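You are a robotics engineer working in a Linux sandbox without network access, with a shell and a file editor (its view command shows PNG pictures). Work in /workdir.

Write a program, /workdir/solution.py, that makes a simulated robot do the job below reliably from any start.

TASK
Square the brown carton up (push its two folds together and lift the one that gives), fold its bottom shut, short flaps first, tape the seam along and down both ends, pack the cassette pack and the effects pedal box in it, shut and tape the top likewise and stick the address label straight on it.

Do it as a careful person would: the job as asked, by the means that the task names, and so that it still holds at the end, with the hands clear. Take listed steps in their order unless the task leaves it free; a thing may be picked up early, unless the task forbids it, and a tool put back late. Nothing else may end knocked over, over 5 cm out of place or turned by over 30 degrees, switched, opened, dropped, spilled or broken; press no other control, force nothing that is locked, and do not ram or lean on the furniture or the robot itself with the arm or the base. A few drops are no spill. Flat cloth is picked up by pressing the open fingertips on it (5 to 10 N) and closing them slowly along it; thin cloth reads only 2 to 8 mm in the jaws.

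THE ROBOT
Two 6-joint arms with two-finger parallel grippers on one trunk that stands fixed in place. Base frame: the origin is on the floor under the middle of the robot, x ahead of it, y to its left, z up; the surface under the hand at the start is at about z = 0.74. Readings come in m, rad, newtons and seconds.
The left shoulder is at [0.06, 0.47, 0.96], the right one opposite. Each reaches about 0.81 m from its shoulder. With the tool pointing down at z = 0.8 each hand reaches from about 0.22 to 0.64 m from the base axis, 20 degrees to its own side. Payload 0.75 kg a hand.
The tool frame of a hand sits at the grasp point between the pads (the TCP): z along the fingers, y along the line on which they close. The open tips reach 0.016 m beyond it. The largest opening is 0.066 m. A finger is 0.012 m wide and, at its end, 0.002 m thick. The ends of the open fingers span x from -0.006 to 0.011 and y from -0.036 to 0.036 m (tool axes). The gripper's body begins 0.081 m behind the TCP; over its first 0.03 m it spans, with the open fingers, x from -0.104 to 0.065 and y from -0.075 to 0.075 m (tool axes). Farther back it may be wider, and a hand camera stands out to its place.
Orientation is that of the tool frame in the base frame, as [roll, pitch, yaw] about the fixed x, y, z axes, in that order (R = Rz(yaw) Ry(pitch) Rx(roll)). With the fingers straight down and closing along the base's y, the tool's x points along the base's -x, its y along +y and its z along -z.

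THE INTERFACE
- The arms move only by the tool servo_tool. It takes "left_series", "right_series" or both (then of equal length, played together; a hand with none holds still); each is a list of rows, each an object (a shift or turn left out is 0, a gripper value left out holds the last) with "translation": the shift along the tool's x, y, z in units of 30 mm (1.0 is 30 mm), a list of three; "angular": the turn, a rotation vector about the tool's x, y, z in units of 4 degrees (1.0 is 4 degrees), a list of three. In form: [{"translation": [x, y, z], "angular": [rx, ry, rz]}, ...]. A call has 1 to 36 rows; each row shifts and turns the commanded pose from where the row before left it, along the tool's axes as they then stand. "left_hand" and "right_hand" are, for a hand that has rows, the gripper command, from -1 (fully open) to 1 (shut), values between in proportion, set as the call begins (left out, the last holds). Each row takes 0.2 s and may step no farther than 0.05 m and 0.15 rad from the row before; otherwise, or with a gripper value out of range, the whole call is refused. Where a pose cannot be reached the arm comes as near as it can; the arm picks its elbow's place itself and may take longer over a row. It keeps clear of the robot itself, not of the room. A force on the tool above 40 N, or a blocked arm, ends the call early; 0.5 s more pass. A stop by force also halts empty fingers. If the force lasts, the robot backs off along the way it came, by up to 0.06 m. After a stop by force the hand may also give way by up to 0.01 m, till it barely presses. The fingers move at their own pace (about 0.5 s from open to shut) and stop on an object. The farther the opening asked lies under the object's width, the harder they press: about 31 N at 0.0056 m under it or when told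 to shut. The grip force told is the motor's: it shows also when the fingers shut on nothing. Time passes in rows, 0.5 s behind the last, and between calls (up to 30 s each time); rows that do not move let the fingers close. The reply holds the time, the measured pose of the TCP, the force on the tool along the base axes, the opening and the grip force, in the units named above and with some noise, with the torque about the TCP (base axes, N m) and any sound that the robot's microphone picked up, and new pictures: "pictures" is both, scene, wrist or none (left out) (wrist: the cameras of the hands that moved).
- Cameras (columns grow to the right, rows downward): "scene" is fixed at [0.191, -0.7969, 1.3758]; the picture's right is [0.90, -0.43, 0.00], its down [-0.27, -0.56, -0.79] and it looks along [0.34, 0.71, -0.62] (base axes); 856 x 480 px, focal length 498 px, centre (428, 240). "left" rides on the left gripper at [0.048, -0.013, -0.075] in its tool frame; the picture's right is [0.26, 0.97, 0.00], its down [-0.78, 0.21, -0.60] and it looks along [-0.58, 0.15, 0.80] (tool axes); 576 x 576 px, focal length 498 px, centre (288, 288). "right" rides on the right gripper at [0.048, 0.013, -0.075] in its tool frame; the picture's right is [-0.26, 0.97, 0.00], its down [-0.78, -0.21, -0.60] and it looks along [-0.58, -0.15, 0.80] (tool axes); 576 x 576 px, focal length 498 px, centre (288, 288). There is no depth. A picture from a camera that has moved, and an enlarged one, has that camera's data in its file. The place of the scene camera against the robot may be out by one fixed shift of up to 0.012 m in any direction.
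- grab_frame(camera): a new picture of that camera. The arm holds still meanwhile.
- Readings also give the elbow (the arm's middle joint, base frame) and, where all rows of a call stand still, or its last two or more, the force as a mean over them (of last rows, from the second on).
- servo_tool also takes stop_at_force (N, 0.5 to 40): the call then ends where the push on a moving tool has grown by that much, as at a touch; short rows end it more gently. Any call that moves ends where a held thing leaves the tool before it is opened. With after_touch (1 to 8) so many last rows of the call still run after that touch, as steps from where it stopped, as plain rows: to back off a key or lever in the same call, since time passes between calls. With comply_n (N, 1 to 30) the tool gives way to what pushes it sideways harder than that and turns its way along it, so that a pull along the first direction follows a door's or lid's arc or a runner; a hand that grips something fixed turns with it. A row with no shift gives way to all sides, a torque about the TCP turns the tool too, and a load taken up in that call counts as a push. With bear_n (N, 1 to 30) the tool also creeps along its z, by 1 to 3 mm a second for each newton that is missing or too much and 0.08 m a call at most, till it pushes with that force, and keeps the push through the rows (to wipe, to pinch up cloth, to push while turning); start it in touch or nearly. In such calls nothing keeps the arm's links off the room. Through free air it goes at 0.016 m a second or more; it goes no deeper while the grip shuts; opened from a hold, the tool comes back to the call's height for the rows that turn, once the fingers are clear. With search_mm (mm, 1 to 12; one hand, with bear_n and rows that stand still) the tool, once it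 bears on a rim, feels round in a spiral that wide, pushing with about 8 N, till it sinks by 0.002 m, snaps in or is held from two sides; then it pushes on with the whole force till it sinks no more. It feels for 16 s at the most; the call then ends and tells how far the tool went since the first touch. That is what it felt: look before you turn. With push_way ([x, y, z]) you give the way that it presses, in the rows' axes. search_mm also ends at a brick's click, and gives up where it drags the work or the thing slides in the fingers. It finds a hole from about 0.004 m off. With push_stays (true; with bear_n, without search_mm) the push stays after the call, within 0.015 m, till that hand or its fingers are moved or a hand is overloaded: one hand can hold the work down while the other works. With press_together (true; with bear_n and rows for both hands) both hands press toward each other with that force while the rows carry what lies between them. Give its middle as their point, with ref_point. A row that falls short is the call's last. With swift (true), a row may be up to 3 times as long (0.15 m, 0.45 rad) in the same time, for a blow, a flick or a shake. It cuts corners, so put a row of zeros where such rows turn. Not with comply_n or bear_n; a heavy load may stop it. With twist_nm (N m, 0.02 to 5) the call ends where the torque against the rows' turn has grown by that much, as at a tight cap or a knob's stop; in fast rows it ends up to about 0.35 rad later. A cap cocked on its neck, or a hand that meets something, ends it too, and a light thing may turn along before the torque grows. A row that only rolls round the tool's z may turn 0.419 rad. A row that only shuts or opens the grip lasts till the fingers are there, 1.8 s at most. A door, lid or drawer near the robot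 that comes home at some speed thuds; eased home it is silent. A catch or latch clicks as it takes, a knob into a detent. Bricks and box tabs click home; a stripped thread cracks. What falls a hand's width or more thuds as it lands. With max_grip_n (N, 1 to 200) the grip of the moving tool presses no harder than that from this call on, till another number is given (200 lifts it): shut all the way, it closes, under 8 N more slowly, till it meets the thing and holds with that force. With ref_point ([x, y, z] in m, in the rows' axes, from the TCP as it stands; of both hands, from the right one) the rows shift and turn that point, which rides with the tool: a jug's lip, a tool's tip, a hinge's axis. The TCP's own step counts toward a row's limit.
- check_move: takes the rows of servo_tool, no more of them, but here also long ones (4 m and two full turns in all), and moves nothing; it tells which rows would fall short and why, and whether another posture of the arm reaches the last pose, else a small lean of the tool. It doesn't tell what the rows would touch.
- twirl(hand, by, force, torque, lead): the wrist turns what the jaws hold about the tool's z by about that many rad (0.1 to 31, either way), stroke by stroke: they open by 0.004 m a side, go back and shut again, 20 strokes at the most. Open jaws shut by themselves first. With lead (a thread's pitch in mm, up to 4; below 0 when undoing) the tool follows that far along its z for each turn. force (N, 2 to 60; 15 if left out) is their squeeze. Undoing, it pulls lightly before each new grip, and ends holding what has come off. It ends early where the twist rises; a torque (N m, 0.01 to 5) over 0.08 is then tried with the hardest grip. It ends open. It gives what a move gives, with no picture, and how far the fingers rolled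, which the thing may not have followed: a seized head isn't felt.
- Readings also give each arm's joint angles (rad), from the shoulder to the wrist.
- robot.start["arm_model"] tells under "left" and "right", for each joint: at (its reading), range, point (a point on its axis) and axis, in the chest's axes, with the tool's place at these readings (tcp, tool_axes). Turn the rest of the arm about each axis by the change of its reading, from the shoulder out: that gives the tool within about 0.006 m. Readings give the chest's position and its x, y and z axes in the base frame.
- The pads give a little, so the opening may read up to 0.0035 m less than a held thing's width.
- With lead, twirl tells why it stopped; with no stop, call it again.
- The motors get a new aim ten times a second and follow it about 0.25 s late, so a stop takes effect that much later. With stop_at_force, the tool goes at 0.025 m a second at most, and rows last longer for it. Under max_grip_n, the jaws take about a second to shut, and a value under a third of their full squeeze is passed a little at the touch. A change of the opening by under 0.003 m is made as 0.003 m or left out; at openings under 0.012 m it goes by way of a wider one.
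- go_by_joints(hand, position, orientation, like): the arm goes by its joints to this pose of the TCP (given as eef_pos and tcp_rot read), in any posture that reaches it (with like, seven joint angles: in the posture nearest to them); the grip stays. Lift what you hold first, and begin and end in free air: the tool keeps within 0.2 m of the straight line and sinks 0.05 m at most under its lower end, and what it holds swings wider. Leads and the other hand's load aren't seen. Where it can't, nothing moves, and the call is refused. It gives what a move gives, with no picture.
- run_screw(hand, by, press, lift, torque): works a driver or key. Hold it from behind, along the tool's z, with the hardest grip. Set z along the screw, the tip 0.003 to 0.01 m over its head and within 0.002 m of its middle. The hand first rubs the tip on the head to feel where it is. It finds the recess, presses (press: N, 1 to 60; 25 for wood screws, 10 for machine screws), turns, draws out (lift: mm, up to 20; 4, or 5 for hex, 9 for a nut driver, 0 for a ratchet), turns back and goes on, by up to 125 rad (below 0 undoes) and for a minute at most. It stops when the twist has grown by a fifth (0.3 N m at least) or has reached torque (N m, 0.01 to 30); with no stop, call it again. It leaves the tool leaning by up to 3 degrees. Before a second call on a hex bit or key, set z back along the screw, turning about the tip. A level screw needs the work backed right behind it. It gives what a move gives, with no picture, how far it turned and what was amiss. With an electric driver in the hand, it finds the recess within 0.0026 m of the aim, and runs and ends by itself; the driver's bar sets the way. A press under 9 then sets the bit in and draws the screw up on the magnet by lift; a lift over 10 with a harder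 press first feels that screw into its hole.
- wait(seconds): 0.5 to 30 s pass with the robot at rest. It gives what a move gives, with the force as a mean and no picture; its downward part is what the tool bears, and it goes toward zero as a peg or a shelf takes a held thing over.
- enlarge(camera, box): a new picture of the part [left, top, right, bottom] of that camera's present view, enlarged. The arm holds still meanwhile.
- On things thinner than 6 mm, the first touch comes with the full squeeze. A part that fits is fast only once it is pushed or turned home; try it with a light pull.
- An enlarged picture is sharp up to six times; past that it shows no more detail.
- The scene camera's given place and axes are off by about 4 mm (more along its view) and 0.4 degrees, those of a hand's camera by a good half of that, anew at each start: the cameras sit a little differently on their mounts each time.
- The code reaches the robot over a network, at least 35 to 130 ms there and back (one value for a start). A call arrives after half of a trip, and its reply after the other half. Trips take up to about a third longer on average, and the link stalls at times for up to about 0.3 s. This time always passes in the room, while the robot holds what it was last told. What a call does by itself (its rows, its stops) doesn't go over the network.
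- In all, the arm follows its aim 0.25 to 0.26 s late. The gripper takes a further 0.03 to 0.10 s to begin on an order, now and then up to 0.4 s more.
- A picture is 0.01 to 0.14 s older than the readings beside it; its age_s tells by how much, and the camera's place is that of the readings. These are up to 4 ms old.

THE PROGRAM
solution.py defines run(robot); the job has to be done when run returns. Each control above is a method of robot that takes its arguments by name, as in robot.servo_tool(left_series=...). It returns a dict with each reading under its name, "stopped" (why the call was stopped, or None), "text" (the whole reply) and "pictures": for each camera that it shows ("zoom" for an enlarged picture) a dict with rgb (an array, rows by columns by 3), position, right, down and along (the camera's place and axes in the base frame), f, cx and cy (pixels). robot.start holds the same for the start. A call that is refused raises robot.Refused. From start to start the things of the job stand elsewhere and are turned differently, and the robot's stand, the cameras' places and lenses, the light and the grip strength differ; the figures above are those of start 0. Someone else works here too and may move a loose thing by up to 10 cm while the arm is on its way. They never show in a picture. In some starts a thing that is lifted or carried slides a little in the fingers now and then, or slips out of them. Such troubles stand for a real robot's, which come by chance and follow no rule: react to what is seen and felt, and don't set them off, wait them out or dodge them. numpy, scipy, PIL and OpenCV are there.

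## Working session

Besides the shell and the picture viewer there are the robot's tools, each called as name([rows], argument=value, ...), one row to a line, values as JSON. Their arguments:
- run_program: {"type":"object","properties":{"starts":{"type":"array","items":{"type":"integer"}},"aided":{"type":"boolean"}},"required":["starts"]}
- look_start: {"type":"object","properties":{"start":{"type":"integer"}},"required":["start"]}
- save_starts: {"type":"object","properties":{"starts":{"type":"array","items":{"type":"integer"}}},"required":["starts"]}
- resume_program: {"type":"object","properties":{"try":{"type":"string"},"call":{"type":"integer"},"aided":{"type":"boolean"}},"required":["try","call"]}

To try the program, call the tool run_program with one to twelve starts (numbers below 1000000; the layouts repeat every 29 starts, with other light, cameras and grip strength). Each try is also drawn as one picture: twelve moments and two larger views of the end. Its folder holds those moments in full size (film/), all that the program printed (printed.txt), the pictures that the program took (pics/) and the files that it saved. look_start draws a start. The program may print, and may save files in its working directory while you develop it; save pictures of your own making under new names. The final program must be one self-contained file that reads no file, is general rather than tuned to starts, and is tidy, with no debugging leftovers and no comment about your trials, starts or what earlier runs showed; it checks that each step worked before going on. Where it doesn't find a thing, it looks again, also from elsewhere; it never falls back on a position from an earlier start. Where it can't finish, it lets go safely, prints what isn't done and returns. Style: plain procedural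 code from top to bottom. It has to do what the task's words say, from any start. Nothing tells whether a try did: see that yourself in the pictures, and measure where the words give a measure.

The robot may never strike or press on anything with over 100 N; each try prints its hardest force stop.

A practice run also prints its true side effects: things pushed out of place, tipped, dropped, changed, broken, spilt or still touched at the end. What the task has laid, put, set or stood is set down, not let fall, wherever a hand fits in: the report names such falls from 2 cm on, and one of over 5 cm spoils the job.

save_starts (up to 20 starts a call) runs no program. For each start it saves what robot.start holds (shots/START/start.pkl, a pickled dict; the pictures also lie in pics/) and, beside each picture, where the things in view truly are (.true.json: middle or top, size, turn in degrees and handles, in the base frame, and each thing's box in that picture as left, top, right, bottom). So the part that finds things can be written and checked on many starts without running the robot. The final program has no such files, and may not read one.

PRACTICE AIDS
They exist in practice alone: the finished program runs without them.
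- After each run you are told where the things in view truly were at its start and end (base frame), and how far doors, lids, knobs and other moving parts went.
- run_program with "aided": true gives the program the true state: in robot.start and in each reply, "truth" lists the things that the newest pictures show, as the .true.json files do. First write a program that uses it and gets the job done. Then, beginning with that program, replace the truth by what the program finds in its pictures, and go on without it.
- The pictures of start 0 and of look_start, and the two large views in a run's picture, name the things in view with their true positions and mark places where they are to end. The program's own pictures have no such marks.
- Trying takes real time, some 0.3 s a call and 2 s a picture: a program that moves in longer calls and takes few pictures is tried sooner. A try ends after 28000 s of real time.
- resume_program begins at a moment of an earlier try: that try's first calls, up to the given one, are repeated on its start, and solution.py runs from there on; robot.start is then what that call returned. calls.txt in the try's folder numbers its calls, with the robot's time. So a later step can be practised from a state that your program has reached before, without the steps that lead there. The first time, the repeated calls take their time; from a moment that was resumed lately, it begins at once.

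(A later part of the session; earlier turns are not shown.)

```bash
cd /workdir; cat f/55_poses.py f/62_square.py
```

```text
# ---------------------------------------------------------------- poses of the hands at the lying carton

def pinning(pose, inward, z):
    """The left fingertips at the near edge of the lowest flap."""
    o, (u, v, _) = axes_of(pose)[0], axes_of(pose)[1].T
    side = -unit(v + 0.35 * u)
    return poised(o + u * 0.025 + v * (inward - 0.1255) + UP * z, frame(lean(side, 46), np.cross(UP, side)))


def lifting(pose, angle, radius=0.135):
    """The right hand, open round fold C, with its lower fingertip on the wall that swings up."""
    o, (u, v, _) = axes_of(pose)[0], axes_of(pose)[1].T
    tip = o + u * LONG / 2 - v * 0.02 + radius * (u * cos(angle) + UP * sin(angle))
    return poised(tip + UP * 0.001, frame(lean(u, 50), -v), y=-0.034)


def lifting_arc(pose, start, end):
    return [lifting(pose, angle) for angle in np.linspace(start, end, 2 + int(abs(end - start) / 8))]


def sliding(start, end, stir=0.02):
    """Poses of the flat carton on its way to another one. It only turns while it slides, so it is led in circles."""
    a, b = (at_height(pose, 0) + heading(pose[2]) * SHORT / 2 for pose in (start, end))
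    by = wrap(end[2] - start[2])
    loops, poses = int((abs(by) + 10) / 14) if stir else 0, []
    for t in np.linspace(0, 1, 8 + 10 * loops):
        middle = b + (a - b) * (1 - t) ** (2 + loops) + (heading(360 * loops * t) - heading(0)) * stir * min(1, 4 * t)
        yaw = start[2] + by * t
        poses.append(vec(*(middle - heading(yaw) * SHORT / 2)[:2], yaw))
    return vec(poses)


def dragging(pose, roll, z=0.0, force=0.0):
    """The right hand's open fingertips on the middle of the flat carton."""
    middle = at_height(pose, TABLE + 2 * BOARD + z) + heading(pose[2]) * SHORT / 2
    return (*poised(middle, frame(-UP, heading(pose[2] + roll))), -UP * force)


def dragging_way(start, end, roll, stir=0.02):
    return [dragging(start, roll, 0.05), *(dragging(pose, roll, 0, 8) for pose in sliding(start, end, stir))]


def raising(pose, site):
    """The right hand pinches the upper wall of the squared carton and stands it at the site, bottom up."""
    o, (u, v, _) = axes_of(pose)[0], axes_of(pose)[1].T
    half, level = (u * cos(pose[3]) + UP * sin(pose[3])) * HALF_SHORT, frame(v, u)
    middle = o + UP * BOARD / 2 + half
    poses = [(middle + half - v * back + UP * z, turn(-u, pitch) @ level)
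             for back, z, pitch in ((0.16, 0.025, 12), (0.13, 0, 6), (0.09, 0, 0), (0.058, 0, 0))]
    for t in np.r_[np.linspace(0, 1, 11), 1]:
        tilt = 90 * min(1.25 * t, 1)
        Q = turn(UP, wrap(site[2] - pose[2]) * t) @ turn(-u, tilt)
        over = middle + (at_height(site, 0) - middle) * t + heading(-120) * 0.075 * sin(180 * t)
        z = TABLE + 0.1255 * sin(tilt) + 0.0785 * cos(tilt) + 0.02 * (len(poses) < 15) + 0.025 * sin(180 * t)
        poses.append((at_height(over, z) + Q @ (half - v * 0.058), Q @ level))
    return poses


# ---------------------------------------------------------------- poses of the hands at the standing carton

TOP = 0.005                # the outside of the shut long flaps, above the rim
FLAP_SIDE = {NEAR: -1, FAR: 1}
CREASE = [(-0.055, 0.09, 35), (-0.02, 0.062, 35), (0.005, 0.062, 35), (0.02, 0.057, 35), (0.042, 0.04, 25),
          (0.048, 0, 22), (0.05, -0.03, 22)]
POKE = [(-0.05, 0.11), (-0.02, 0.062), (0.005, 0.062), (0.025, 0.057), (0.045, 0.038), (0.055, 0.01), (0.055, -0.01)]
UNPOKE = [(0.05, 0.005), (0.03, 0.02), (-0.005, 0.04), (-0.04, 0.06)]
SWING = 78
TAPE_EXIT = [(0.15, 0.03, 55), (0.09, 0.06, 58), (-0.04, 0.1, 70)]


def astride(wall, z, flap_angle=0.0):
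    """The right hand astride the near wall or end B or, higher up, astride its flap. It leans to reach high."""
    inward, slant = np.clip(z, 0, FLAP) * sin(flap_angle), 200 * max(z - 0.05, 0)
    if wall == NEAR:
        return poised(on_carton(-0.045, inward - HALF_SHORT, z), frame(-UP, S.d))
    return poised(on_carton(inward - HALF_LONG, 0.012, z), frame(lean(-S.f, slant), -S.f))


def creasing(inward, z, slant, opening=WIDE):
    """The left hand astride end A, with its inner fingertip at this place."""
    return poised(on_carton(HALF_LONG - inward, -0.037, z), frame(lean(S.d, slant), S.f), y=opening / 2)


def pinching(flap, inward, out, angle=None):
    """The left hand on a long flap, from end A."""
    hinge = on_carton(HALF_LONG - inward, FLAP_SIDE[flap] * HALF_SHORT, BOARD)
    upright = poised(hinge + UP * out, frame(lean(S.d, 80), -UP))
    return turned(upright, hinge, -FLAP_SIDE[flap] * S.d, S.pose[CARTON][flap] if angle is None else angle)


def swinging(flap, start, end):
    return [pinching(flap, 0.03, 0.057, angle) for angle in np.linspace(start, end, 2 + int(abs(end - start) / 8))]


def poking(inward, z):
    """The right hand's shut fingertips over end B."""
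    side = unit(-S.d - S.f * np.clip((0.045 - inward) * 7, 0, 0.6))
    return poised(on_carton(inward - HALF_LONG, -0.012, z), frame(lean(side, 50), -UP))


def holding(s, z):
    """The left hand with a fingertip on each long flap."""
    return poised(on_carton(s, 0, TOP + z), frame(lean(S.d, 46), -UP), x=0.008)


def steadying(out, z):
    """The left hand's shut fingertips on the far long flap, beside the tape's way."""
    side = unit(S.d + S.f)
    return poised(on_carton(0.05, 0.042, TOP + 0.001 + z) + side * out, frame(lean(side, 58), -UP))


def gun_grip(pose, z=0.0, back=0.0, cant=0.0):
    """The right hand on the gun's handle. Higher up, it may be drawn back by a share of the height."""
    p, R = axes_of(pose, GUN_HEIGHT + z)
    return (p + R @ vec(-0.043 - back * max(z - 0.03, 0), -0.017, -0.004),
            turn(R[:, 0], cant) @ frame(lean(-R[:, 0], 40), R[:, 0]))


def with_gun(p, R, force=NO_FORCE):
    """The hand's pose that puts the gun at this place."""
    hand = R @ S.gun[1].T
    return p - hand @ S.gun[0], hand, force


def taping(s, z, rise, along=0.0, up=0.0):
    """The gun's roller at s and z over the seam, with the handle rising toward end A, and a force."""
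    R = frame(-S.f, -S.d * cos(rise) - UP * sin(rise))
    return with_gun(on_carton(s, 0, TOP + z) - R @ ROLLER, R, S.d * along + UP * up)


def tape_way():
    at, r = END + ROLLER_RADIUS, ROLLER_RADIUS
    return [taping(*key) for key in ((-0.17, 0.05, 80), (-0.15, -0.02, 110), (-at, -0.055, 125), (-at, -0.01, 125),
                                     (-0.098, 0.02, 80), (0.01, r, 70), (0.098, r, 45), (at + 0.012, 0.012, 38),
                                     (at, -0.055, 25), (at, -0.055, 55), (0.148, -0.065, 55), *TAPE_EXIT)]


def clamping(h, middle, yaw, roll, gap=0.0, force=0.0):
    """The hands on the two ends: the right one is the pivot, and the left one rolls the carton."""
    d = heading(yaw)
    if h == LEFT:
        across = turn(d, roll - 25) @ UP
        R = frame(-d * cos(6 * across[2]) - across * sin(6 * across[2]), across)
    else:
        side = unit(UP - np.cross(d, UP))
        R = frame(d * cos(33) - side * sin(33), np.cross(d, side) * -np.sign(np.cross(d, side)[2]))
    return (*poised(middle - SIDE[h] * d * (END + gap + 0.001), R, x=0.001), SIDE[h] * d * force)


def flip_keys(pose, site):
    """The middle (x, y, z), yaw, roll, gap and force of the clamp that turns the carton over."""
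    here, there, yaw = pose[:2], site[:2], pose[2] + wrap(site[2] - pose[2])
    return [*((*here, 0.848, pose[2], 0, gap, force) for gap, force in ((0.03, 0), (0.012, 0), (0, 0), (0, 10))),
            (*here, 0.88, pose[2], 0, 0, 10), *((*there, 0.91, yaw, roll, 0, 10) for roll in range(0, -181, -20)),
            *((*there, 0.8105, yaw, -180, gap, force) for gap, force in ((0, 10), (0, 0), (0.02, 0)))]


def flip_poses(h, keys):
    return [clamping(h, vec(key[:3]), *key[3:]) for key in keys]


LOAD_GRIP, LOAD_LIFT = {PEDAL: 0.047, CASSETTE: 0.066}, 0.225
LOAD_WAY = {PEDAL: [(-0.055, 0.19, 19, 15), (-0.062, 0.04, 19, 15), (-0.062, 0.012, 19, 27), (-0.062, 0.001, 19, 27)],
            CASSETTE: [(0.008, 0.19, 0, 15), (0.008, 0.03, 0, 15), (0.008, 0.006, 0, 27), (-0.003, 0.006, 0, 27),
                       (-0.003, -0.001, 0, 27)]}


def loading_grip(name, pose, z=0.0):
    """The right hand on one of the goods. It leans toward the robot, and more so high up."""
    u = heading(pose[2]) * np.sign(heading(pose[2]) @ S.f)
    return at_height(pose, TABLE + LOAD_GRIP[name] + z) + u * 0.02, frame(lean(-u, 27 + 20 * (z > 0.1)), -UP)


def loading(name, s, z, tilt, slant):
    """One of the goods over the carton's floor, tilted about a lower edge so that the hand fits in."""
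    edge = at_height(on_carton(s, 0.035, 0), FLOOR + z) + S.d * np.sign(tilt) * GOODS[name][1] / 2
    level = at_height(on_carton(s, 0.035, 0), FLOOR + z + LOAD_GRIP[name]), frame(lean(-S.f, slant), -UP)
    return turned(level, edge, -S.f, tilt)


def loading_way(name):
    return [loading(name, *key) for key in LOAD_WAY[name]]


def carrying(name, pose, z, by, slant, cant=0.0):
    """A hand on the top of one of the goods, leaning along it and across it. A far lean has the camera below."""
    u = heading(pose[2] + by)
    p = at_height(pose, TABLE + GOODS[name][2] - 0.015 + shallower(cant) + z) + u * 0.045 * sin(slant) ** 2
    return p + np.cross(u, UP) * 0.01 * sin(cant), turn(u, cant) @ frame(lean(u, slant), u * np.sign(slant - 30))


def shallower(cant):
    return 0.0005 * abs(cant)


LABEL_SIDE = -0.034
LAY = [(0.03, 0.11), (0.027, 0.07), (0.027, 0.055), (0.035, 0.035), (0.041, 0.02), (0.043, 0.01)]


def label_grip(point, along, pitch, skew):
    """The left hand on the label's free end, from where the label runs along this way."""
    R = frame(lean(-along, 90 - pitch), np.cross(UP, along))
    return poised(point, R @ turn(vec(0, 1, 0), skew))


def peeling(pose, skew):
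    along = -heading(pose[2])
    end = at_height(pose, FEEDER_TOP) - along * (LABEL_LENGTH / 2 - 0.013)
    return [label_grip(end - along * back + UP * z, along, 15, skew)
            for back, z in ((0.05, 0.05), (0.03, 0), (0, 0), (0.01, 0.003), (0.03, 0.01), (0.06, 0.02), (0.11, 0.04),
                            (0.11, 0.14))]


def laying(s, z, skew):
    return label_grip(on_carton(s, LABEL_SIDE, TOP + z), -S.d, 25, skew)


def dabbing(s, z):
    """The right hand's half open fingertips on the label."""
    return poised(on_carton(s, LABEL_SIDE, TOP + z), frame(lean(-S.d, 8), -S.d))


# ---------------------------------------------------------------- squaring the carton up

def lay_out():
    """Clears the table's middle, and slides the flat carton to where both hands can open it."""
    for _ in range(6):
        start, place = S.pose[CARTON], squaring_place()
        make_room(np.vstack([swept(squaring_moves(place) + working_moves(S.site)), site_balls(S.site),
                             lying_balls(place, (100, 120, 140)), sliding_balls(start, place)]))
        if place is start:
            return
        twist = dragging_roll(start, place)[1]
        _, *way = reach_for(RIGHT, CARTON, lambda pose: dragging_way(pose, place, twist), WIDE)
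        move(RIGHT, dragging(S.pose[CARTON], twist, 0.012), way[0], step=0.006)
        move(RIGHT, *way[1:], step=0.013, spin=3)
        move(RIGHT, dragging(place, twist), dragging(place, twist, 0.07), step=0.015)
        note(CARTON, place)
        look_again(CARTON, RIGHT)
        if norm((S.pose[CARTON] - place) * vec(1, 1, 0.002)) < 0.008:
            return


def pin_lower_flap():
    """The left fingertips go in between the carton's layers and hold the lower one down."""
    _, table, _ = reach_for(LEFT, CARTON, lambda pose: squaring_moves(pose)[0][2], 0)
    pose = S.pose[CARTON]
    move(LEFT, moved(table, UP * 0.01), step=0.01)
    off = feel(LEFT, table, -UP * 4)
    move(LEFT, moved(pinning(pose, -0.014, 0.009), off), moved(pinning(pose, -0.01, 0.0062), off), step=0.003)
    settle(LEFT, 0.001)
    move(LEFT, moved(pinning(pose, 0.003, 0.0062), off), moved(pinning(pose, 0.009, 0.003), off), step=0.003)
    press(LEFT, -UP * 7)


def opening_angle(expected):
    """How far the lying carton is open, or None if it does not look open."""
    view, spread = close_up(at_height(S.pose[CARTON], TABLE + 0.07), 0.25), vec(0.004, 0.004, 2, 4)
    guesses = [vec(*S.pose[CARTON][:3], expected + by) for by in (-20, -10, 0, 10, 20) if expected + by > 15]
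    pose, _, quality = best_fit([view], lying, guesses, spread, CARTON)
    if quality < GOOD_FIT or pose[3] < 15:
        return None
    note_carton(pose)
    return pose[3]


def lift_fold():
    """The right hand gets under fold C, and pushes it toward fold A and up."""
    pose = S.pose[CARTON]
    start = max(pose[3] - 15, 0) if len(pose) > 3 else 0
    hover, beside = moved(lifting(pose, start, 0.17), UP * 0.05), lifting(pose, start, 0.17)
    if start:
        hover = moved(beside, heading(pose[2]) * 0.05)
    approach(RIGHT, hover, beside, *lifting_arc(pose, start, 145), grip_to=WIDE)
    if start:
        return move(RIGHT, beside, lifting(pose, start), step=0.012)
    look_again(CARTON, RIGHT)
    pose, S.contact[RIGHT] = S.pose[CARTON], vec(0, -0.034, TIP)
    move(RIGHT, moved(lifting(pose, 0, 0.165), UP * 0.01), step=0.01)
    off = feel(RIGHT, lifting(pose, 0, 0.165), -UP * 4)
    skim(RIGHT, [moved(lifting(pose, 0, radius), off + UP * 0.0017) for radius in np.linspace(0.165, 0.137, 6)])
    move(RIGHT, *lifting_arc(pose, 0, 55), step=0.006)
    take_up(RIGHT)
    if opening_angle(50) is None:
        move(RIGHT, *lifting_arc(pose, 55, 0), beside, hover, step=0.01)
        raise Trouble('the carton did not open')


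def square_up():
    """Opens the carton, and folds it over so far that it springs back to a right angle."""
    if len(S.pose[CARTON]) == 3:
        lay_out()
        park(RIGHT)
    elif S.pose[CARTON][3] > 88:
        return
    pin_lower_flap()
    lift_fold()
    angle = S.pose[CARTON][3]
    for _ in range(8):
        pose = S.pose[CARTON]
        move(RIGHT, *lifting_arc(pose, angle - 5, S.over_fold), step=0.012)
        pause(10)
        back = S.over_fold - 72
        move(RIGHT, *lifting_arc(pose, S.over_fold, back), step=0.012)
        angle = opening_angle(S.over_fold - 48)
        if angle is None:
            raise Trouble('the carton got away from the hands')
        if angle > 88.5:
            break
        S.over_fold = min(S.over_fold + max(0.65 * (90 - angle), 1.2), 150)
    shift(RIGHT, heading(pose[2]) * 0.07 + UP * 0.02)
    move(LEFT, pinning(pose, 0.008, 0.008), pinning(pose, -0.025, 0.035), step=0.008)
    draw_out(LEFT)
    park(LEFT)
    if abs(look_at_carton()[3] - 90) > 6:
        raise Trouble('the carton does not stay square')


def stand_up():
    """Stands the squared carton on its top flaps."""
    if len(S.pose[CARTON]) > 4:
        return
    poses = reach_for(RIGHT, CARTON, lambda pose: raising(pose, S.site), WIDE * 0.7)
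    move(RIGHT, *poses[1:3], step=0.015)
    settle(RIGHT)
    move(RIGHT, poses[3], step=0.008)
    close_on(RIGHT, 'carton', 0.003, 0.0025)
    shear = 90 - S.pose[CARTON][3]
    move(RIGHT, *poses[4:-1], step=0.015, spin=4)
    settle(RIGHT)
    move(RIGHT, poses[-1], step=0.005)
    S.rim = BOTTOM_UP
    note_carton(vec(*S.site, shear, 0, 0, 0, 0))
    leave_wall()
    look_at_carton(RIGHT)
```

```bash
cd /workdir; cat f/60_carry.py f/50_find.py
```

```text
# ---------------------------------------------------------------- picking up and setting down

WEIGHT = {PEDAL: 2.5, CASSETTE: 2.0, GUN: 3.5}
SQUEEZE = {PEDAL: 18, CASSETTE: 16, GUN: FULL_SQUEEZE}


def has_moved(before, now):
    return norm((now - before)[:3] * vec(1, 1, 0.002)) > 0.02


def reach_for(h, name, poses_at, opening):
    """Takes the hand to the first of its poses at a thing, and gives them anew after a look from there."""
    before = S.pose[name]
    approach(h, *poses_at(before), grip_to=opening)
    if name == CARTON and len(before) > 3:
        look_at_carton(h)
    else:
        look_again(name, h)
    if has_moved(before, S.pose[name]):
        raise Trouble(f'the {name} is not where it was')
    poses = poses_at(S.pose[name])
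    if norm(aim(h)[0] - poses[0][0]) > 0.03:
        approach(h, *poses, grip_to=opening)
    return poses


def close_on(h, what, width, tolerance):
    """Shuts the jaws, and opens them again if they have not met a thing of this width."""
    opening = S.width[h]
    grip(h, 0, SQUEEZE.get(what, FULL_SQUEEZE))
    if abs(S.width[h] - width) > tolerance:
        move(h, aim(h), aim(h), grip=opening)
        raise Trouble(f'the {h} hand missed the {what}')
    S.gripped[h] = S.width[h]


def pick(h, name, pose_at, opening, width, onward=()):
    """Grips a thing. pose_at(pose, z) gives the hand's pose at z over its grip."""
    def poses_at(pose):
        return [*(pose_at(pose, z) for z in (0.07, 0.042, 0.014, 0)), *onward]

    over, near, half, down, *_ = reach_for(h, name, poses_at, opening)
    move(h, near)
    settle(h)
    for pose in (half, down):
        move(h, pose, step=0.01)
        if lag(h)[2] < -0.008:
            move(h, over, step=0.01)
            raise Trouble(f'a finger came down on the {name}')
    close_on(h, name, width, 0.005)
    balls = in_tool(h, np.vstack([balls_in(box, 0.014) for box in S.things.pop(name)]))
    take_up(h, balls, WEIGHT[name], balls[:, :3].mean(0))
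    S.held[h] = name, down, opening


def haul(h, end):
    """Carries a thing over to a pose, as low as is safe."""
    for z in (0.04, 0.07, 0.1, 0.15, 0.2):
        poses = [(at_height(aim(h)[0], end[0][2] + z), aim(h)[1]), moved(end, UP * z)]
        plan = follow(h, S.goal[h], path(h, *poses))
        if is_smooth(plan) and clearance(h, plan[len(path(h, poses[0])) - 1:]).min() > 0.012:
            return move(h, *poses)
    shift(h, UP * max(end[0][2] + 0.1 - aim(h)[0][2], 0))
    approach(h, moved(end, UP * 0.1), end)


def lower(h, poses):
    """Lowers the held thing through the poses, but not beyond a touch: it may have slid in the fingers."""
    floor = 0
    for p, R in poses:
        move(h, (at_height(p, max(p[2], floor)), R), step=0.006)
        if lag(h)[2] < -0.0055:
            floor = where(h)[0][2] - 0.002


def set_down(h, end, pose):
    """Sets the held thing down at its new pose, for which the hand has to be at the end pose."""
    haul(h, end)
    move(h, moved(end, UP * 0.025))
    settle(h)
    lower(h, [moved(end, UP * z) for z in (0.013, 0.005, -0.002)])
    end = at_height(end[0], max(where(h)[0][2], end[0][2])), end[1]
    name, _, opening = S.held.pop(h)
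    take_up(h)
    note(name, pose)
    move(h, end, end, grip=opening)
    shift(h, UP * 0.07, step=0.015)
    look_again(name, h)


def carry(name, place):
    """Moves one of the goods to a place."""
    _, *way = carrying_way(name, place, grips_on(name, S.pose[name]))
    if not way:
        raise Trouble(f'the {name} cannot be moved')
    h, pose_at, poses = way
    park(OTHER[h])
    pick(h, name, pose_at, WIDE, GOODS[name][1] - 0.0015, poses[1:])
    set_down(h, poses[-1], place)
    park(h)


def make_room(zone):
    """Moves the goods that stand in the zone out of it. If there is no good place, they are gripped anew on the way."""
    for _ in range(6):
        gaps = {name: gap_to(zone, S.things[name]) for name in GOODS if name in S.things}
        names = [name for name, gap in gaps.items() if gap < 0.008]
        options = [(*new_place(name, zone), name) for name in names]
        options = [option for option in options if option[0] > gaps[option[2]] + 0.003]
        if all(margin < 0.006 for margin, _, _ in options):
            relays = [(*new_place(name, (), handing_worth), name) for name in names if handing_worth(name, S.pose[name]) < -0.02]
            options = [relay for relay in relays if relay[0] > 0.004] or options
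        if not options:
            return
        _, place, name = max(options, key=lambda option: option[0])
        carry(name, place)


def let_go():
    """Ends all pushing, puts back what is still held, and takes both hands away."""
    for h in HANDS:
        S.gripped[h] = 0
        play({h: [where(h)] * 2})
        if h in S.way_out:
            move(h, *S.way_out.pop(h), step=0.008)
    if len(S.pose.get(CARTON, ())) > 4 and not is_taped():
        note_carton(np.minimum(S.pose[CARTON], vec(*[np.inf] * 4, 45, 180, 45, 180)))
    for h in HANDS:
        if h in S.held and S.width[h] > 0.012:
            name, pose, _ = S.held[h]
            set_down(h, *(gun_return() if name == GUN else (pose, S.pose[name])))
        elif h in S.held:
            name = S.held.pop(h)[0]
            note(name, vec(*where(h)[0][:2], S.pose[name][2]))
        take_up(h)
        if clearance(h, S.q[h], ['arm', 'trunk'])[0] < S.gap:
            move(h, aim(h), aim(h), grip=max(S.width[h], 0.02))
            draw_out(h)
    for h in HANDS:
        park(h)


def give_up():
    """Lets go as well as the arms can."""
    for _ in range(3):
        try:
            return let_go()
        except (Trouble, S.robot.Refused) as trouble:
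            print(f'The hands are not clear yet, since {trouble}.')


def draw_out(h):
    """Draws the fingers back along their length, or else upward, till they are clear of everything."""
    for _ in range(8):
        if clearance(h, S.q[h], ['arm', 'trunk'])[0] > S.gap or not back_off(h, 0.025, along=1.0):
            return


def check_table():
    """Looks whether everything on the table is still where it was."""
    for h in HANDS:
        park(h)
    view = picture(SCENE)
    for name in [name for name in (GUN, LABEL, *GOODS) if name in S.things]:
        if resembles(view, name, S.pose[name]) is False:
            look_again(name)
    if len(S.pose[CARTON]) == 3:
        look_again(CARTON)
    else:
        look_at_carton(expect=None if is_taped() else dict(list(enumerate(S.pose[CARTON]))[4:]))


def attempt(step, *details, tries=4):
    """Does a step, and begins it afresh when it has gone wrong."""
    for tried in range(1, tries + 1):
        try:
            if tried > 1:
                let_go()
                check_table()
            return step(*details)
        except Trouble as trouble:
            if tried == tries:
                raise
            print(f'Trying again, since {trouble}.')


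# ---------------------------------------------------------------- the things on the table
# A thing that stands on the table has the pose (x, y, yaw).

CARTON, CASSETTE, PEDAL, LABEL, GUN = 'carton', 'cassette pack', 'effects pedal box', 'label', 'tape gun'
GOODS = {PEDAL: vec(0.105, 0.052, 0.048), CASSETTE: vec(0.112, 0.054, 0.070)}
COLOUR = {PEDAL: 'teal', CASSETTE: 'orange'}
LABEL_LENGTH, LABEL_WIDTH, FEEDER_TOP = 0.114, 0.076, 0.815
LONG, SHORT, FLAP = 0.21, 0.15, 0.075                  # the carton's walls and flaps
ROLL, ROLLER, ROLLER_RADIUS = vec(0.0365, 0.01, 0), vec(0.1415, -0.051, 0), 0.0115
HANDLE = vec(-0.153, -0.03, -0.014), vec(-0.023, -0.004, 0.014)
GUN_HEIGHT = 0.769
GOOD_FIT = 0.12


def axes_of(pose, z=TABLE):
    return at_height(pose, z), about_axis(2, np.radians(pose[2]))


def boxes_of(name, pose):
    """The boxes that the arms keep clear of. The label points to its free end."""
    if name in GOODS:
        corners = [(GOODS[name] * vec(-0.5, -0.5, 0), GOODS[name] * vec(0.5, 0.5, 1))]
    elif name == LABEL:
        corners = [((-0.087, -0.061, 0), (0.035, 0.061, 0.073))]
    elif name == GUN:
        return gun_boxes(*axes_of(pose, GUN_HEIGHT))
    else:
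        corners = [((-LONG / 2, -0.126, 0), (LONG / 2 + SHORT, 0.126, 0.009))]
    return [block(*axes_of(pose), low, high) for low, high in corners]


def gun_boxes(p, R):
    return [block(p, R, *corners) for corners in (HANDLE, ((-0.02, -0.05, -0.028), (0.085, 0.06, 0.028)),
                                                  ((0.085, -0.063, -0.028), (0.153, -0.005, 0.028)))]


def circle(middle, radius, count):
    return middle + radius * vec([heading(a) for a in np.arange(count) * 360 / count])


def gun_model():
    handle = faces_of(block(np.zeros(3), np.eye(3), HANDLE[0] + 0.002, HANDLE[1] - 0.002))
    faces, lines = [handle], [outline(handle), outline(circle(ROLL + UP * 0.025, 0.038, 16))]
    for middle, radius, half, count in ((ROLL, 0.053, 0.024, 24), (ROLLER, ROLLER_RADIUS, 0.026, 8)):
        rim = circle(middle - UP * half, radius, count)
        lines += [outline(rim), outline(rim + 2 * half * UP)]
        caps = rim[(np.arange(count // 2)[:, None] + [0, 1, count // 2, count // 2 + 1]) % count]
        faces += [[face(a, b - a, 2 * half * UP) for a, b in outline(rim)], caps, caps + 2 * half * UP]
    return np.vstack(faces), np.vstack(lines)


def flat_model():
    """The upper layer of the flat carton: fold A is at -x, and fold C, which gives, at +x."""
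    a, slot, c = -LONG / 2, SHORT - LONG / 2, LONG / 2 + SHORT
    lines = [[(a - 0.001, -0.047, 0.008), (a - 0.001, 0.047, 0.008)], [(c + 0.001, -0.05, 0.011), (c + 0.001, 0.05, 0.011)]]
    for side, (start, end, hinge, low, high) in product((1, -1), ((a + 0.003, slot - 0.003, 0.047, 0.008, 0.012),
                                                                  (slot + 0.002, c - 0.002, 0.0505, 0.015, 0.011))):
        flap = face(vec(start, side * hinge, low), vec(end - start, 0, high - low), vec(0, side * FLAP, 0))
        lines += list(outline(flap)[1:])
    return face(vec(a, -0.125, 0), vec(c - a, 0, 0), vec(0, 0.25, 0))[None] + UP * TABLE, vec(lines) + UP * TABLE


def model_of(name):
    """The faces and lines of a thing that stands at (0, 0, 0)."""
    if name == GUN:
        return [part + UP * GUN_HEIGHT for part in gun_model()]
    if name == CARTON:
        return flat_model()
    if name == LABEL:
        faces = face(vec(-LABEL_LENGTH / 2, -LABEL_WIDTH / 2, FEEDER_TOP), vec(LABEL_LENGTH, 0, 0),
                     vec(0, LABEL_WIDTH, 0))[None]
    else:
        faces = faces_of(boxes_of(name, np.zeros(3))[0])
    return faces, outline(faces)


def shape_of(name):
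    faces, lines = model_of(name)
    return lambda pose: (placed(faces, pose), placed(lines, pose))


def colour_maps(view):
    red, yellow, bright = np.moveaxis(tints(view.rgb) - S.table_tint[view.camera], -1, 0)
    pixel = view.f / max(norm(view.p - vec(0.5, -0.1, TABLE)), 0.35)
    dips = cv2.morphologyEx(bright.astype('f4'), cv2.MORPH_BLACKHAT, np.ones((2 * int(0.006 * pixel) + 1,) * 2))
    brown = cv2.GaussianBlur(ramp(np.abs(red), 0.25, 0.12) * ramp(np.abs(yellow), 0.3, 0.15), (0, 0), 0.008 * pixel)
    maps = {'orange': ramp(red, 0.2, 0.32) * ramp(red, 0.8, 0.62) * ramp(yellow, -0.25, -0.12),
            'red': ramp(red, 0.4, 0.6) * ramp(yellow, -0.02, -0.15),
            'teal': ramp(red, -0.42, -0.56),
            'white': ramp(bright, 0.15, 0.4) * ramp(yellow, -0.1, -0.2),
            'dark': ramp(bright, -0.15, -0.4) * ramp(yellow, -0.15, -0.28) * ramp(red, 0.1, -0.05),
            'brown': brown,
            'table': ramp(yellow, -0.17, -0.08),
            'slot': 3 * cv2.GaussianBlur(ramp(dips, 0.1, 0.45) * ramp(brown, 0.4, 0.6), (0, 0), 0.004 * pixel)}
    return {colour: values.astype('f4') for colour, values in maps.items()}


def colour_marks(name):
    """Groups of points on and around a thing: (colour, points, weight of the group)."""
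    if name in GOODS:
        colour, (a, b, c) = COLOUR[name], GOODS[name]
        body = grid(np.linspace(-0.46, 0.46, 6) * a, np.linspace(-0.44, 0.44, 4) * b, TABLE + vec(0.1, 0.5, 0.95) * c)
        return [(colour, body, 1.3), (colour, circle(UP * (TABLE + c / 2), 0.09, 12), -0.7)]
    if name == LABEL:
        around = np.vstack([grid(np.linspace(-0.07, 0.01, 5), (-0.048, 0.048), [FEEDER_TOP]),
                            grid([-0.068], np.linspace(-0.04, 0.04, 6), [FEEDER_TOP])])
        sheet = grid(np.linspace(-0.052, 0.052, 7), np.linspace(-0.034, 0.034, 5), [FEEDER_TOP])
        return [('white', sheet, 0.7), ('dark', around, 0.5), ('white', around, -0.5), ('dark', sheet, -0.3)]
    if name == GUN:
        handle = grid(np.linspace(-0.148, -0.028, 10), (-0.024, -0.01), [GUN_HEIGHT + 0.01])
        top = ROLL + UP * (GUN_HEIGHT + 0.025)
        return [('red', handle, 0.8), ('red', np.vstack([circle(top, 0.015, 4), circle(top, 0.032, 10)]), 0.35),
                ('red', circle(top, 0.047, 10), -0.3)]
    across, slot = np.r_[np.linspace(0.056, 0.12, 6), -np.linspace(0.056, 0.12, 6)], SHORT - LONG / 2
    beside = np.vstack([grid((slot - 0.02, slot + 0.02), across[::2], [TABLE + 0.012]),
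                        grid([slot], (-0.15, -0.025, 0, 0.025, 0.15), [TABLE + 0.012])])
    sheet = grid(np.linspace(-0.09, 0.24, 5), (-0.11, 0, 0.11), [TABLE + 0.012])
    return [('slot', grid([slot], across, [TABLE + 0.012]), 0.8), ('slot', beside, -1), ('brown', sheet, 0.3)]


def colours(view):
    if not hasattr(view, 'colours'):
        view.colours = colour_maps(view)
    return view.colours


def resembles(view, name, pose):
    """Whether what the picture shows of a thing at this pose has its colours. None if it shows too little."""
    marks = []
    for colour, points, weight in colour_marks(name):
        seen = visible(view, placed(points, pose), np.zeros((0, 4, 3)), name)
        if seen.mean() >= 0.3:
            marks.append((colours(view)[colour], points[seen], weight))
    total = sum(weight for _, _, weight in marks if weight > 0)
    return bool(match(view, marks, pose) / total > (0.25 if name in GOODS else 0.4)) if total >= 0.5 else None


def spot(view, name, low=(0.2, -0.8, -180), high=(0.8, 0.42, 180)):
    """Searches a picture for a thing by its colours and then by its edges. None if it is not there."""
    def allowed(poses):
        points = poses * vec(1, 1, 0) + UP * (TABLE + 0.03)
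        gaps = [box_distance(points, box) for other in (GUN, 'leaflet') if other != name
                for box in S.things.get(other, [])]
        return (np.min(gaps, 0) > 0.02) & (poses[:, 0] > S.near_edge) & (poses[:, 1] < S.left_edge)

    marks = [(colours(view)[colour], points, weight) for colour, points, weight in colour_marks(name)]
    guesses = [scan(view, marks, low, high, allowed)[0]]
    if name in GOODS:
        guesses += [guesses[0] + vec(0, 0, by) for by in (-25, 25)]
    if name == CARTON:
        guesses.append(vec(*placed(vec([[2 * SHORT - LONG, 0, 0]]), guesses[0])[0, :2], wrap(guesses[0][2] + 180)))
    pose, _, quality = best_fit([view], shape_of(name), guesses, (0.008, 0.008, 6), name)
    return pose if quality > GOOD_FIT and resembles(view, name, pose) else None


def table_edges(view):
    """The x of the table's near edge and the y of its left edge."""
    def edge(places, points_at):
        shares = []
        for place in places:
            points = np.vstack([points_at(place + step) for step in (-0.02, -0.01, 0.01, 0.02)])
            pixels = project(view, points)
            seen = (inside(view, pixels) & ~behind_arms(view, points)).reshape(4, -1).all(0)
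            table = sample(colours(view)['table'], pixels).reshape(4, -1)[:, seen]
            shares.append(vec(-1, -1, 1, 1) @ table.sum(1) / (seen.sum() + 3) / 2)
        return places[np.argmax(np.abs(shares))] if np.abs(shares).max() > 0.25 else None

    near = edge(np.arange(0.14, 0.4, 0.004), lambda x: grid([x], np.arange(-0.6, 0.2, 0.02), [TABLE]))
    left = edge(np.arange(0.2, 0.5, 0.004), lambda y: grid(np.arange(0.36, 0.9, 0.015), [y], [TABLE]))
    return near or 0.3, left or 0.3


def note(name, pose):
    pose = vec(pose)
    if name in GOODS and name in S.pose:
        pose[2] = S.pose[name][2] + wrap(pose[2] - S.pose[name][2], 180)
    S.pose[name], S.things[name] = pose, boxes_of(name, pose)


def is_free(h):
    return not len(S.carried[h]) and not S.force[h].any()


def view_from(h, target, way, far=0.3):
    """Takes the hand's camera to a place that lies this way from the target. None if it cannot get there."""
    options = [q for _ in range(300)
               for q in postures(h, *looking(h, target + unit(unit(way) + S.rng.normal(0, 0.2, 3)) * far, target,
                                             S.rng.uniform(0, 360))) if slack(h, q) > 0.15]
    for q in sorted(options, key=lambda q: norm(q - S.q[h]))[:80]:
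        if clearance(h, q, width=WIDE)[0] > S.gap + 0.01 and route(h, q) is not None:
            travel(h, q)
            grip(h, WIDE)
            return picture(h)
    return None


def table_views(first):
    """Pictures of the table, one after the other: from the scene camera, then from the free hands."""
    yield first
    free = [h for h in HANDS if is_free(h)]
    for h in free:
        park(h)
    yield picture(SCENE)
    for h, x, y in ((RIGHT, 0.48, -0.55), (LEFT, 0.5, 0.15), (RIGHT, 0.48, -0.2), (LEFT, 0.38, 0.05),
                    (LEFT, 0.6, 0.25), (RIGHT, 0.4, -0.68), (RIGHT, 0.6, -0.45)):
        view = view_from(h, vec(x, y, TABLE), UP, 0.42) if h in free else None
        if view:
            yield view
            park(h)


def locate(name, first=None):
    """Searches the whole table for a thing."""
    for view in table_views(first or picture(SCENE)):
        pose = spot(view, name)
        if pose is not None:
            return note(name, pose)
    raise Trouble(f'the {name} was not found')


def look_again(name, *hands):
    """Brings a thing's pose up to date from close by, and searches for the thing if it has gone."""
    def refit(guess, spread):
        pose, score, quality = fit(views, shape_of(name), guess, spread, name)
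        verdicts = [resembles(view, name, pose) for view in views]
        agreed = any(verdicts) or all(verdict is None for verdict in verdicts)
        return score * agreed, quality * agreed, pose

    before, span = S.pose[name], vec(0.13, 0.13, 180)
    views = [picture(h) for h in hands] + [close_up(S.things[name][0][0], 0.25 if name in (CARTON, GUN) else 0.16)]
    found = [refit(before, (0.006, 0.006, 4))]
    if found[0][1] < 2 * GOOD_FIT:
        spotted = [spot(view, name, before - span, before + span) for view in views]
        found += [refit(pose, (0.003, 0.003, 2)) for pose in spotted if pose is not None]
    _, quality, pose = max(found, key=lambda option: option[0])
    if quality > (GOOD_FIT if name == CARTON else 1.5 * GOOD_FIT):
        return note(name, pose)
    for h in hands:
        back_off(h)
    locate(name)


def back_off(h, by=0.06, along=0.5):
    """Draws the hand back along its fingers and up, if it has room for that."""
    p, R = aim(h)
    for share in (along, 0.5, 0.2, 0):
        way = unit(UP * (1 - share) - R[:, 2] * share)
        plan = follow(h, S.goal[h], line((p, R), (p + way * by, R), 0.012, 6))
        if way[2] > -0.05 and plan is not None and clearance(h, plan[-1], [*S.things, 'arm', 'table'])[0] > 0.004:
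            move(h, (p + way * by, R), step=0.012)
            return True
    return False


def survey():
    view = picture(SCENE)
    S.near_edge, S.left_edge = table_edges(view)
    for name in (GUN, CARTON, LABEL, *GOODS):
        locate(name, view)
    del S.things['unseen']
    S.gap = 0.02


# ---------------------------------------------------------------- the opened carton
# Lying on its side, it has the pose (x, y, yaw, opening angle). Standing, it has the pose
# (x, y, yaw, shear, and the angles of its four upper flaps), and its rim is at S.rim.
# It then has the axes d (from end B to end A) and f (from the near wall to the far one).

NEAR, END_A, FAR, END_B = 4, 5, 6, 7
HALF_LONG, HALF_SHORT, END = 0.1067, 0.0767, 0.1085     # to the hinges, and to the outside of an end
BOARD = 0.0035
BOTTOM_UP, UPRIGHT, FLOOR = 0.913, 0.8395, 0.748


def tube(corners, axis, angles, lower_flaps):
    faces = []
    for (a, b), hinge, angle in zip(outline(vec(corners)), (0.0505, 0.047) * 2, angles):
        along = unit(b - a)
        inward = np.cross(axis, along)
        inward = inward * np.sign(inward @ (np.mean(corners, 0) - a))
        a2, width = a + along * 0.004, b - a - along * 0.008
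        faces += [face(a - axis * 0.0505, b - a, axis * (0.0505 + hinge)),
                  face(a2 + axis * hinge - (inward * cos(angle) - axis * sin(angle)) * 0.001 * sin(angle), width,
                       FLAP * (axis * cos(angle) + inward * sin(angle)))]
        if lower_flaps:
            faces.append(face(a2 - axis * hinge, width, -axis * FLAP))
    faces = vec(faces)
    per_wall = faces.reshape(4, -1, 4, 3)
    lines = [outline(per_wall[:, 0])[k::4] for k in ((1,) if lower_flaps else (0, 1))]
    return faces, np.vstack(lines + [outline(per_wall[:, 1:])[k::4] for k in (1, 2, 3)] + [outline(per_wall[:, 1])[::4]])


def lying(pose):
    o, R = axes_of(pose, TABLE + 0.001)
    u, wall = R[:, 0] * (LONG / 2 + 0.002), (R[:, 0] * cos(pose[3]) + UP * sin(pose[3])) * (SHORT + 0.005)
    return tube([o - u, o + u, o + u + wall, o - u + wall], -R[:, 1], [0] * 4, True)


def standing(pose):
    c, d = at_height(pose, S.rim - 0.047), heading(pose[2]) * (HALF_LONG + 0.001)
    f = heading(pose[2] - 90 + pose[3]) * (HALF_SHORT + 0.001)
    return tube([c - d - f, c + d - f, c + d + f, c - d + f], UP, pose[4:], S.rim == BOTTOM_UP)


def note_carton(pose):
    S.pose[CARTON] = pose = vec(pose)
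    o, R = axes_of(pose)
    points = ((lying if len(pose) == 4 else standing)(pose)[0].reshape(-1, 3) - o) @ R
    S.things[CARTON] = [block(o, R, points.min(0) - 0.001, points.max(0) + 0.003)]
    if len(pose) > 4:
        S.c, S.d, S.f = at_height(pose, S.rim), R[:, 0], -R[:, 1]


def on_carton(s, w, z):
    """A place along d, along f and above the rim."""
    return S.c + S.d * s + S.f * w + UP * z


def is_taped():
    return len(S.pose[CARTON]) > 4 and S.rim in S.taped


def look_at_carton(*hands, expect=None):
    """Brings the opened carton's pose up to date. expect gives the angles that should have changed."""
    guess = S.pose[CARTON].copy()
    shape, spread = (lying, vec(0.006, 0.006, 3, 4)) if len(guess) == 4 else (standing, vec(0.006, 0.006, 3, 1, *[3] * 4))
    if is_taped():
        spread[4:] = 0.001
    for k, angle in (expect or {}).items():
        guess[k] = angle
    views = [picture(h) for h in hands] + [close_up(S.things[CARTON][0][0], 0.23)]
    near = [guess] + [guess + np.pad(by, (0, len(guess) - 3)) for by in grid((-0.015, 0.015), (-0.015, 0.015), [0])]
    pose, _, quality = best_fit(views, shape, near, spread, CARTON)
    if quality < GOOD_FIT:
        around = grid(*[np.linspace(-0.1, 0.1, 9)] * 2, (-12, 0, 12))
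        pose, _, quality = best_fit(views, shape, guess + np.pad(around, ((0, 0), (0, len(guess) - 3))), spread, CARTON)
    for h in HANDS:
        view = view_from(h, S.things[CARTON][0][0], UP, 0.4) if quality < GOOD_FIT and is_free(h) else None
        if view:
            views.append(view)
            pose, _, quality = best_fit([view], shape, guess + np.pad(around, ((0, 0), (0, len(guess) - 3))), spread, CARTON)
    if quality < GOOD_FIT:
        raise Trouble('the carton was not found')
    for k in expect or {}:
        tries = [np.r_[pose[:k], angle, pose[k + 1:]] for angle in np.arange(2, 125, 12)]
        freed = np.where(np.arange(len(pose)) == k, 4, spread / 4)
        expected, other = fit(views, shape, pose, freed, CARTON), best_fit(views, shape, tries, freed, CARTON)
        pose = other[0] if other[1] > expected[1] + 3.5 else expected[0]
    note_carton(fit(views, shape, pose, spread / 2, CARTON)[0] if expect else pose)
    return S.pose[CARTON]


def carton_views(point, way):
    """Pictures of a place on the carton that faces this way: from the scene camera, then from the free hands."""
    if unit(corrected(S.scene).p - point) @ way > 0.3:
        yield close_up(point, 0.15)
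    for h in sorted(HANDS, key=lambda h: norm(point + way - SHOULDER[h])):
        view = view_from(h, point, way + 0.7 * UP, 0.28) if is_free(h) else None
        if view:
            yield view


def sight_of(points, way):
    """The picture that shows the most of these points on the carton, and which of them it shows."""
    best = None, np.zeros(len(points), bool)
    for view in carton_views(points.mean(0), way):
        seen = visible(view, points + way * 0.006, standing(S.pose[CARTON])[0], CARTON)
        if seen.mean() > 0.7:
            return view, seen
        if seen.sum() > best[1].sum():
            best = view, seen
    if best[1].mean() < 0.4:
        raise Trouble('no camera can see that part of the carton')
    return best


def patch(s, w, z):
    return vec([on_carton(*point) for point in product(s, w, z)])


def is_packed(name):
    """Whether the colour of one of the goods shows inside the carton."""
    top = FLOOR + GOODS[name][2] - S.rim
    points = patch(np.linspace(-0.09, 0.09, 19), np.linspace(-0.06, 0.06, 13), [top])
    view, seen = sight_of(points, UP)
    return sample(colours(view)[COLOUR[name]], project(view, points[seen])).sum() > 12


def tape_share(points, way):
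    """How much of a line of points on the carton is yellower than the card on both sides of it."""
    rows = vec([points + S.f * w for w in (-0.045, 0, 0.045)])
    view, seen = sight_of(rows.reshape(-1, 3), way)
    seen, yellow = seen.reshape(3, -1), sample(tints(view.rgb)[..., 1], project(view, rows))
    return (yellow[1][seen[1]] > np.median(yellow[::2][seen[::2]]) + 0.15).mean()


def tape_shares():
    """How much tape there is along the seam and down each end."""
    along, down = np.linspace(-0.095, 0.095, 12), np.linspace(-0.03, -0.008, 5)
    shares = [tape_share(patch(along, (-0.008, 0.008), [TOP]), UP)]
    return shares + [tape_share(patch([END * side], (-0.008, 0.008), down), S.d * side) for side in (1, -1)]
```

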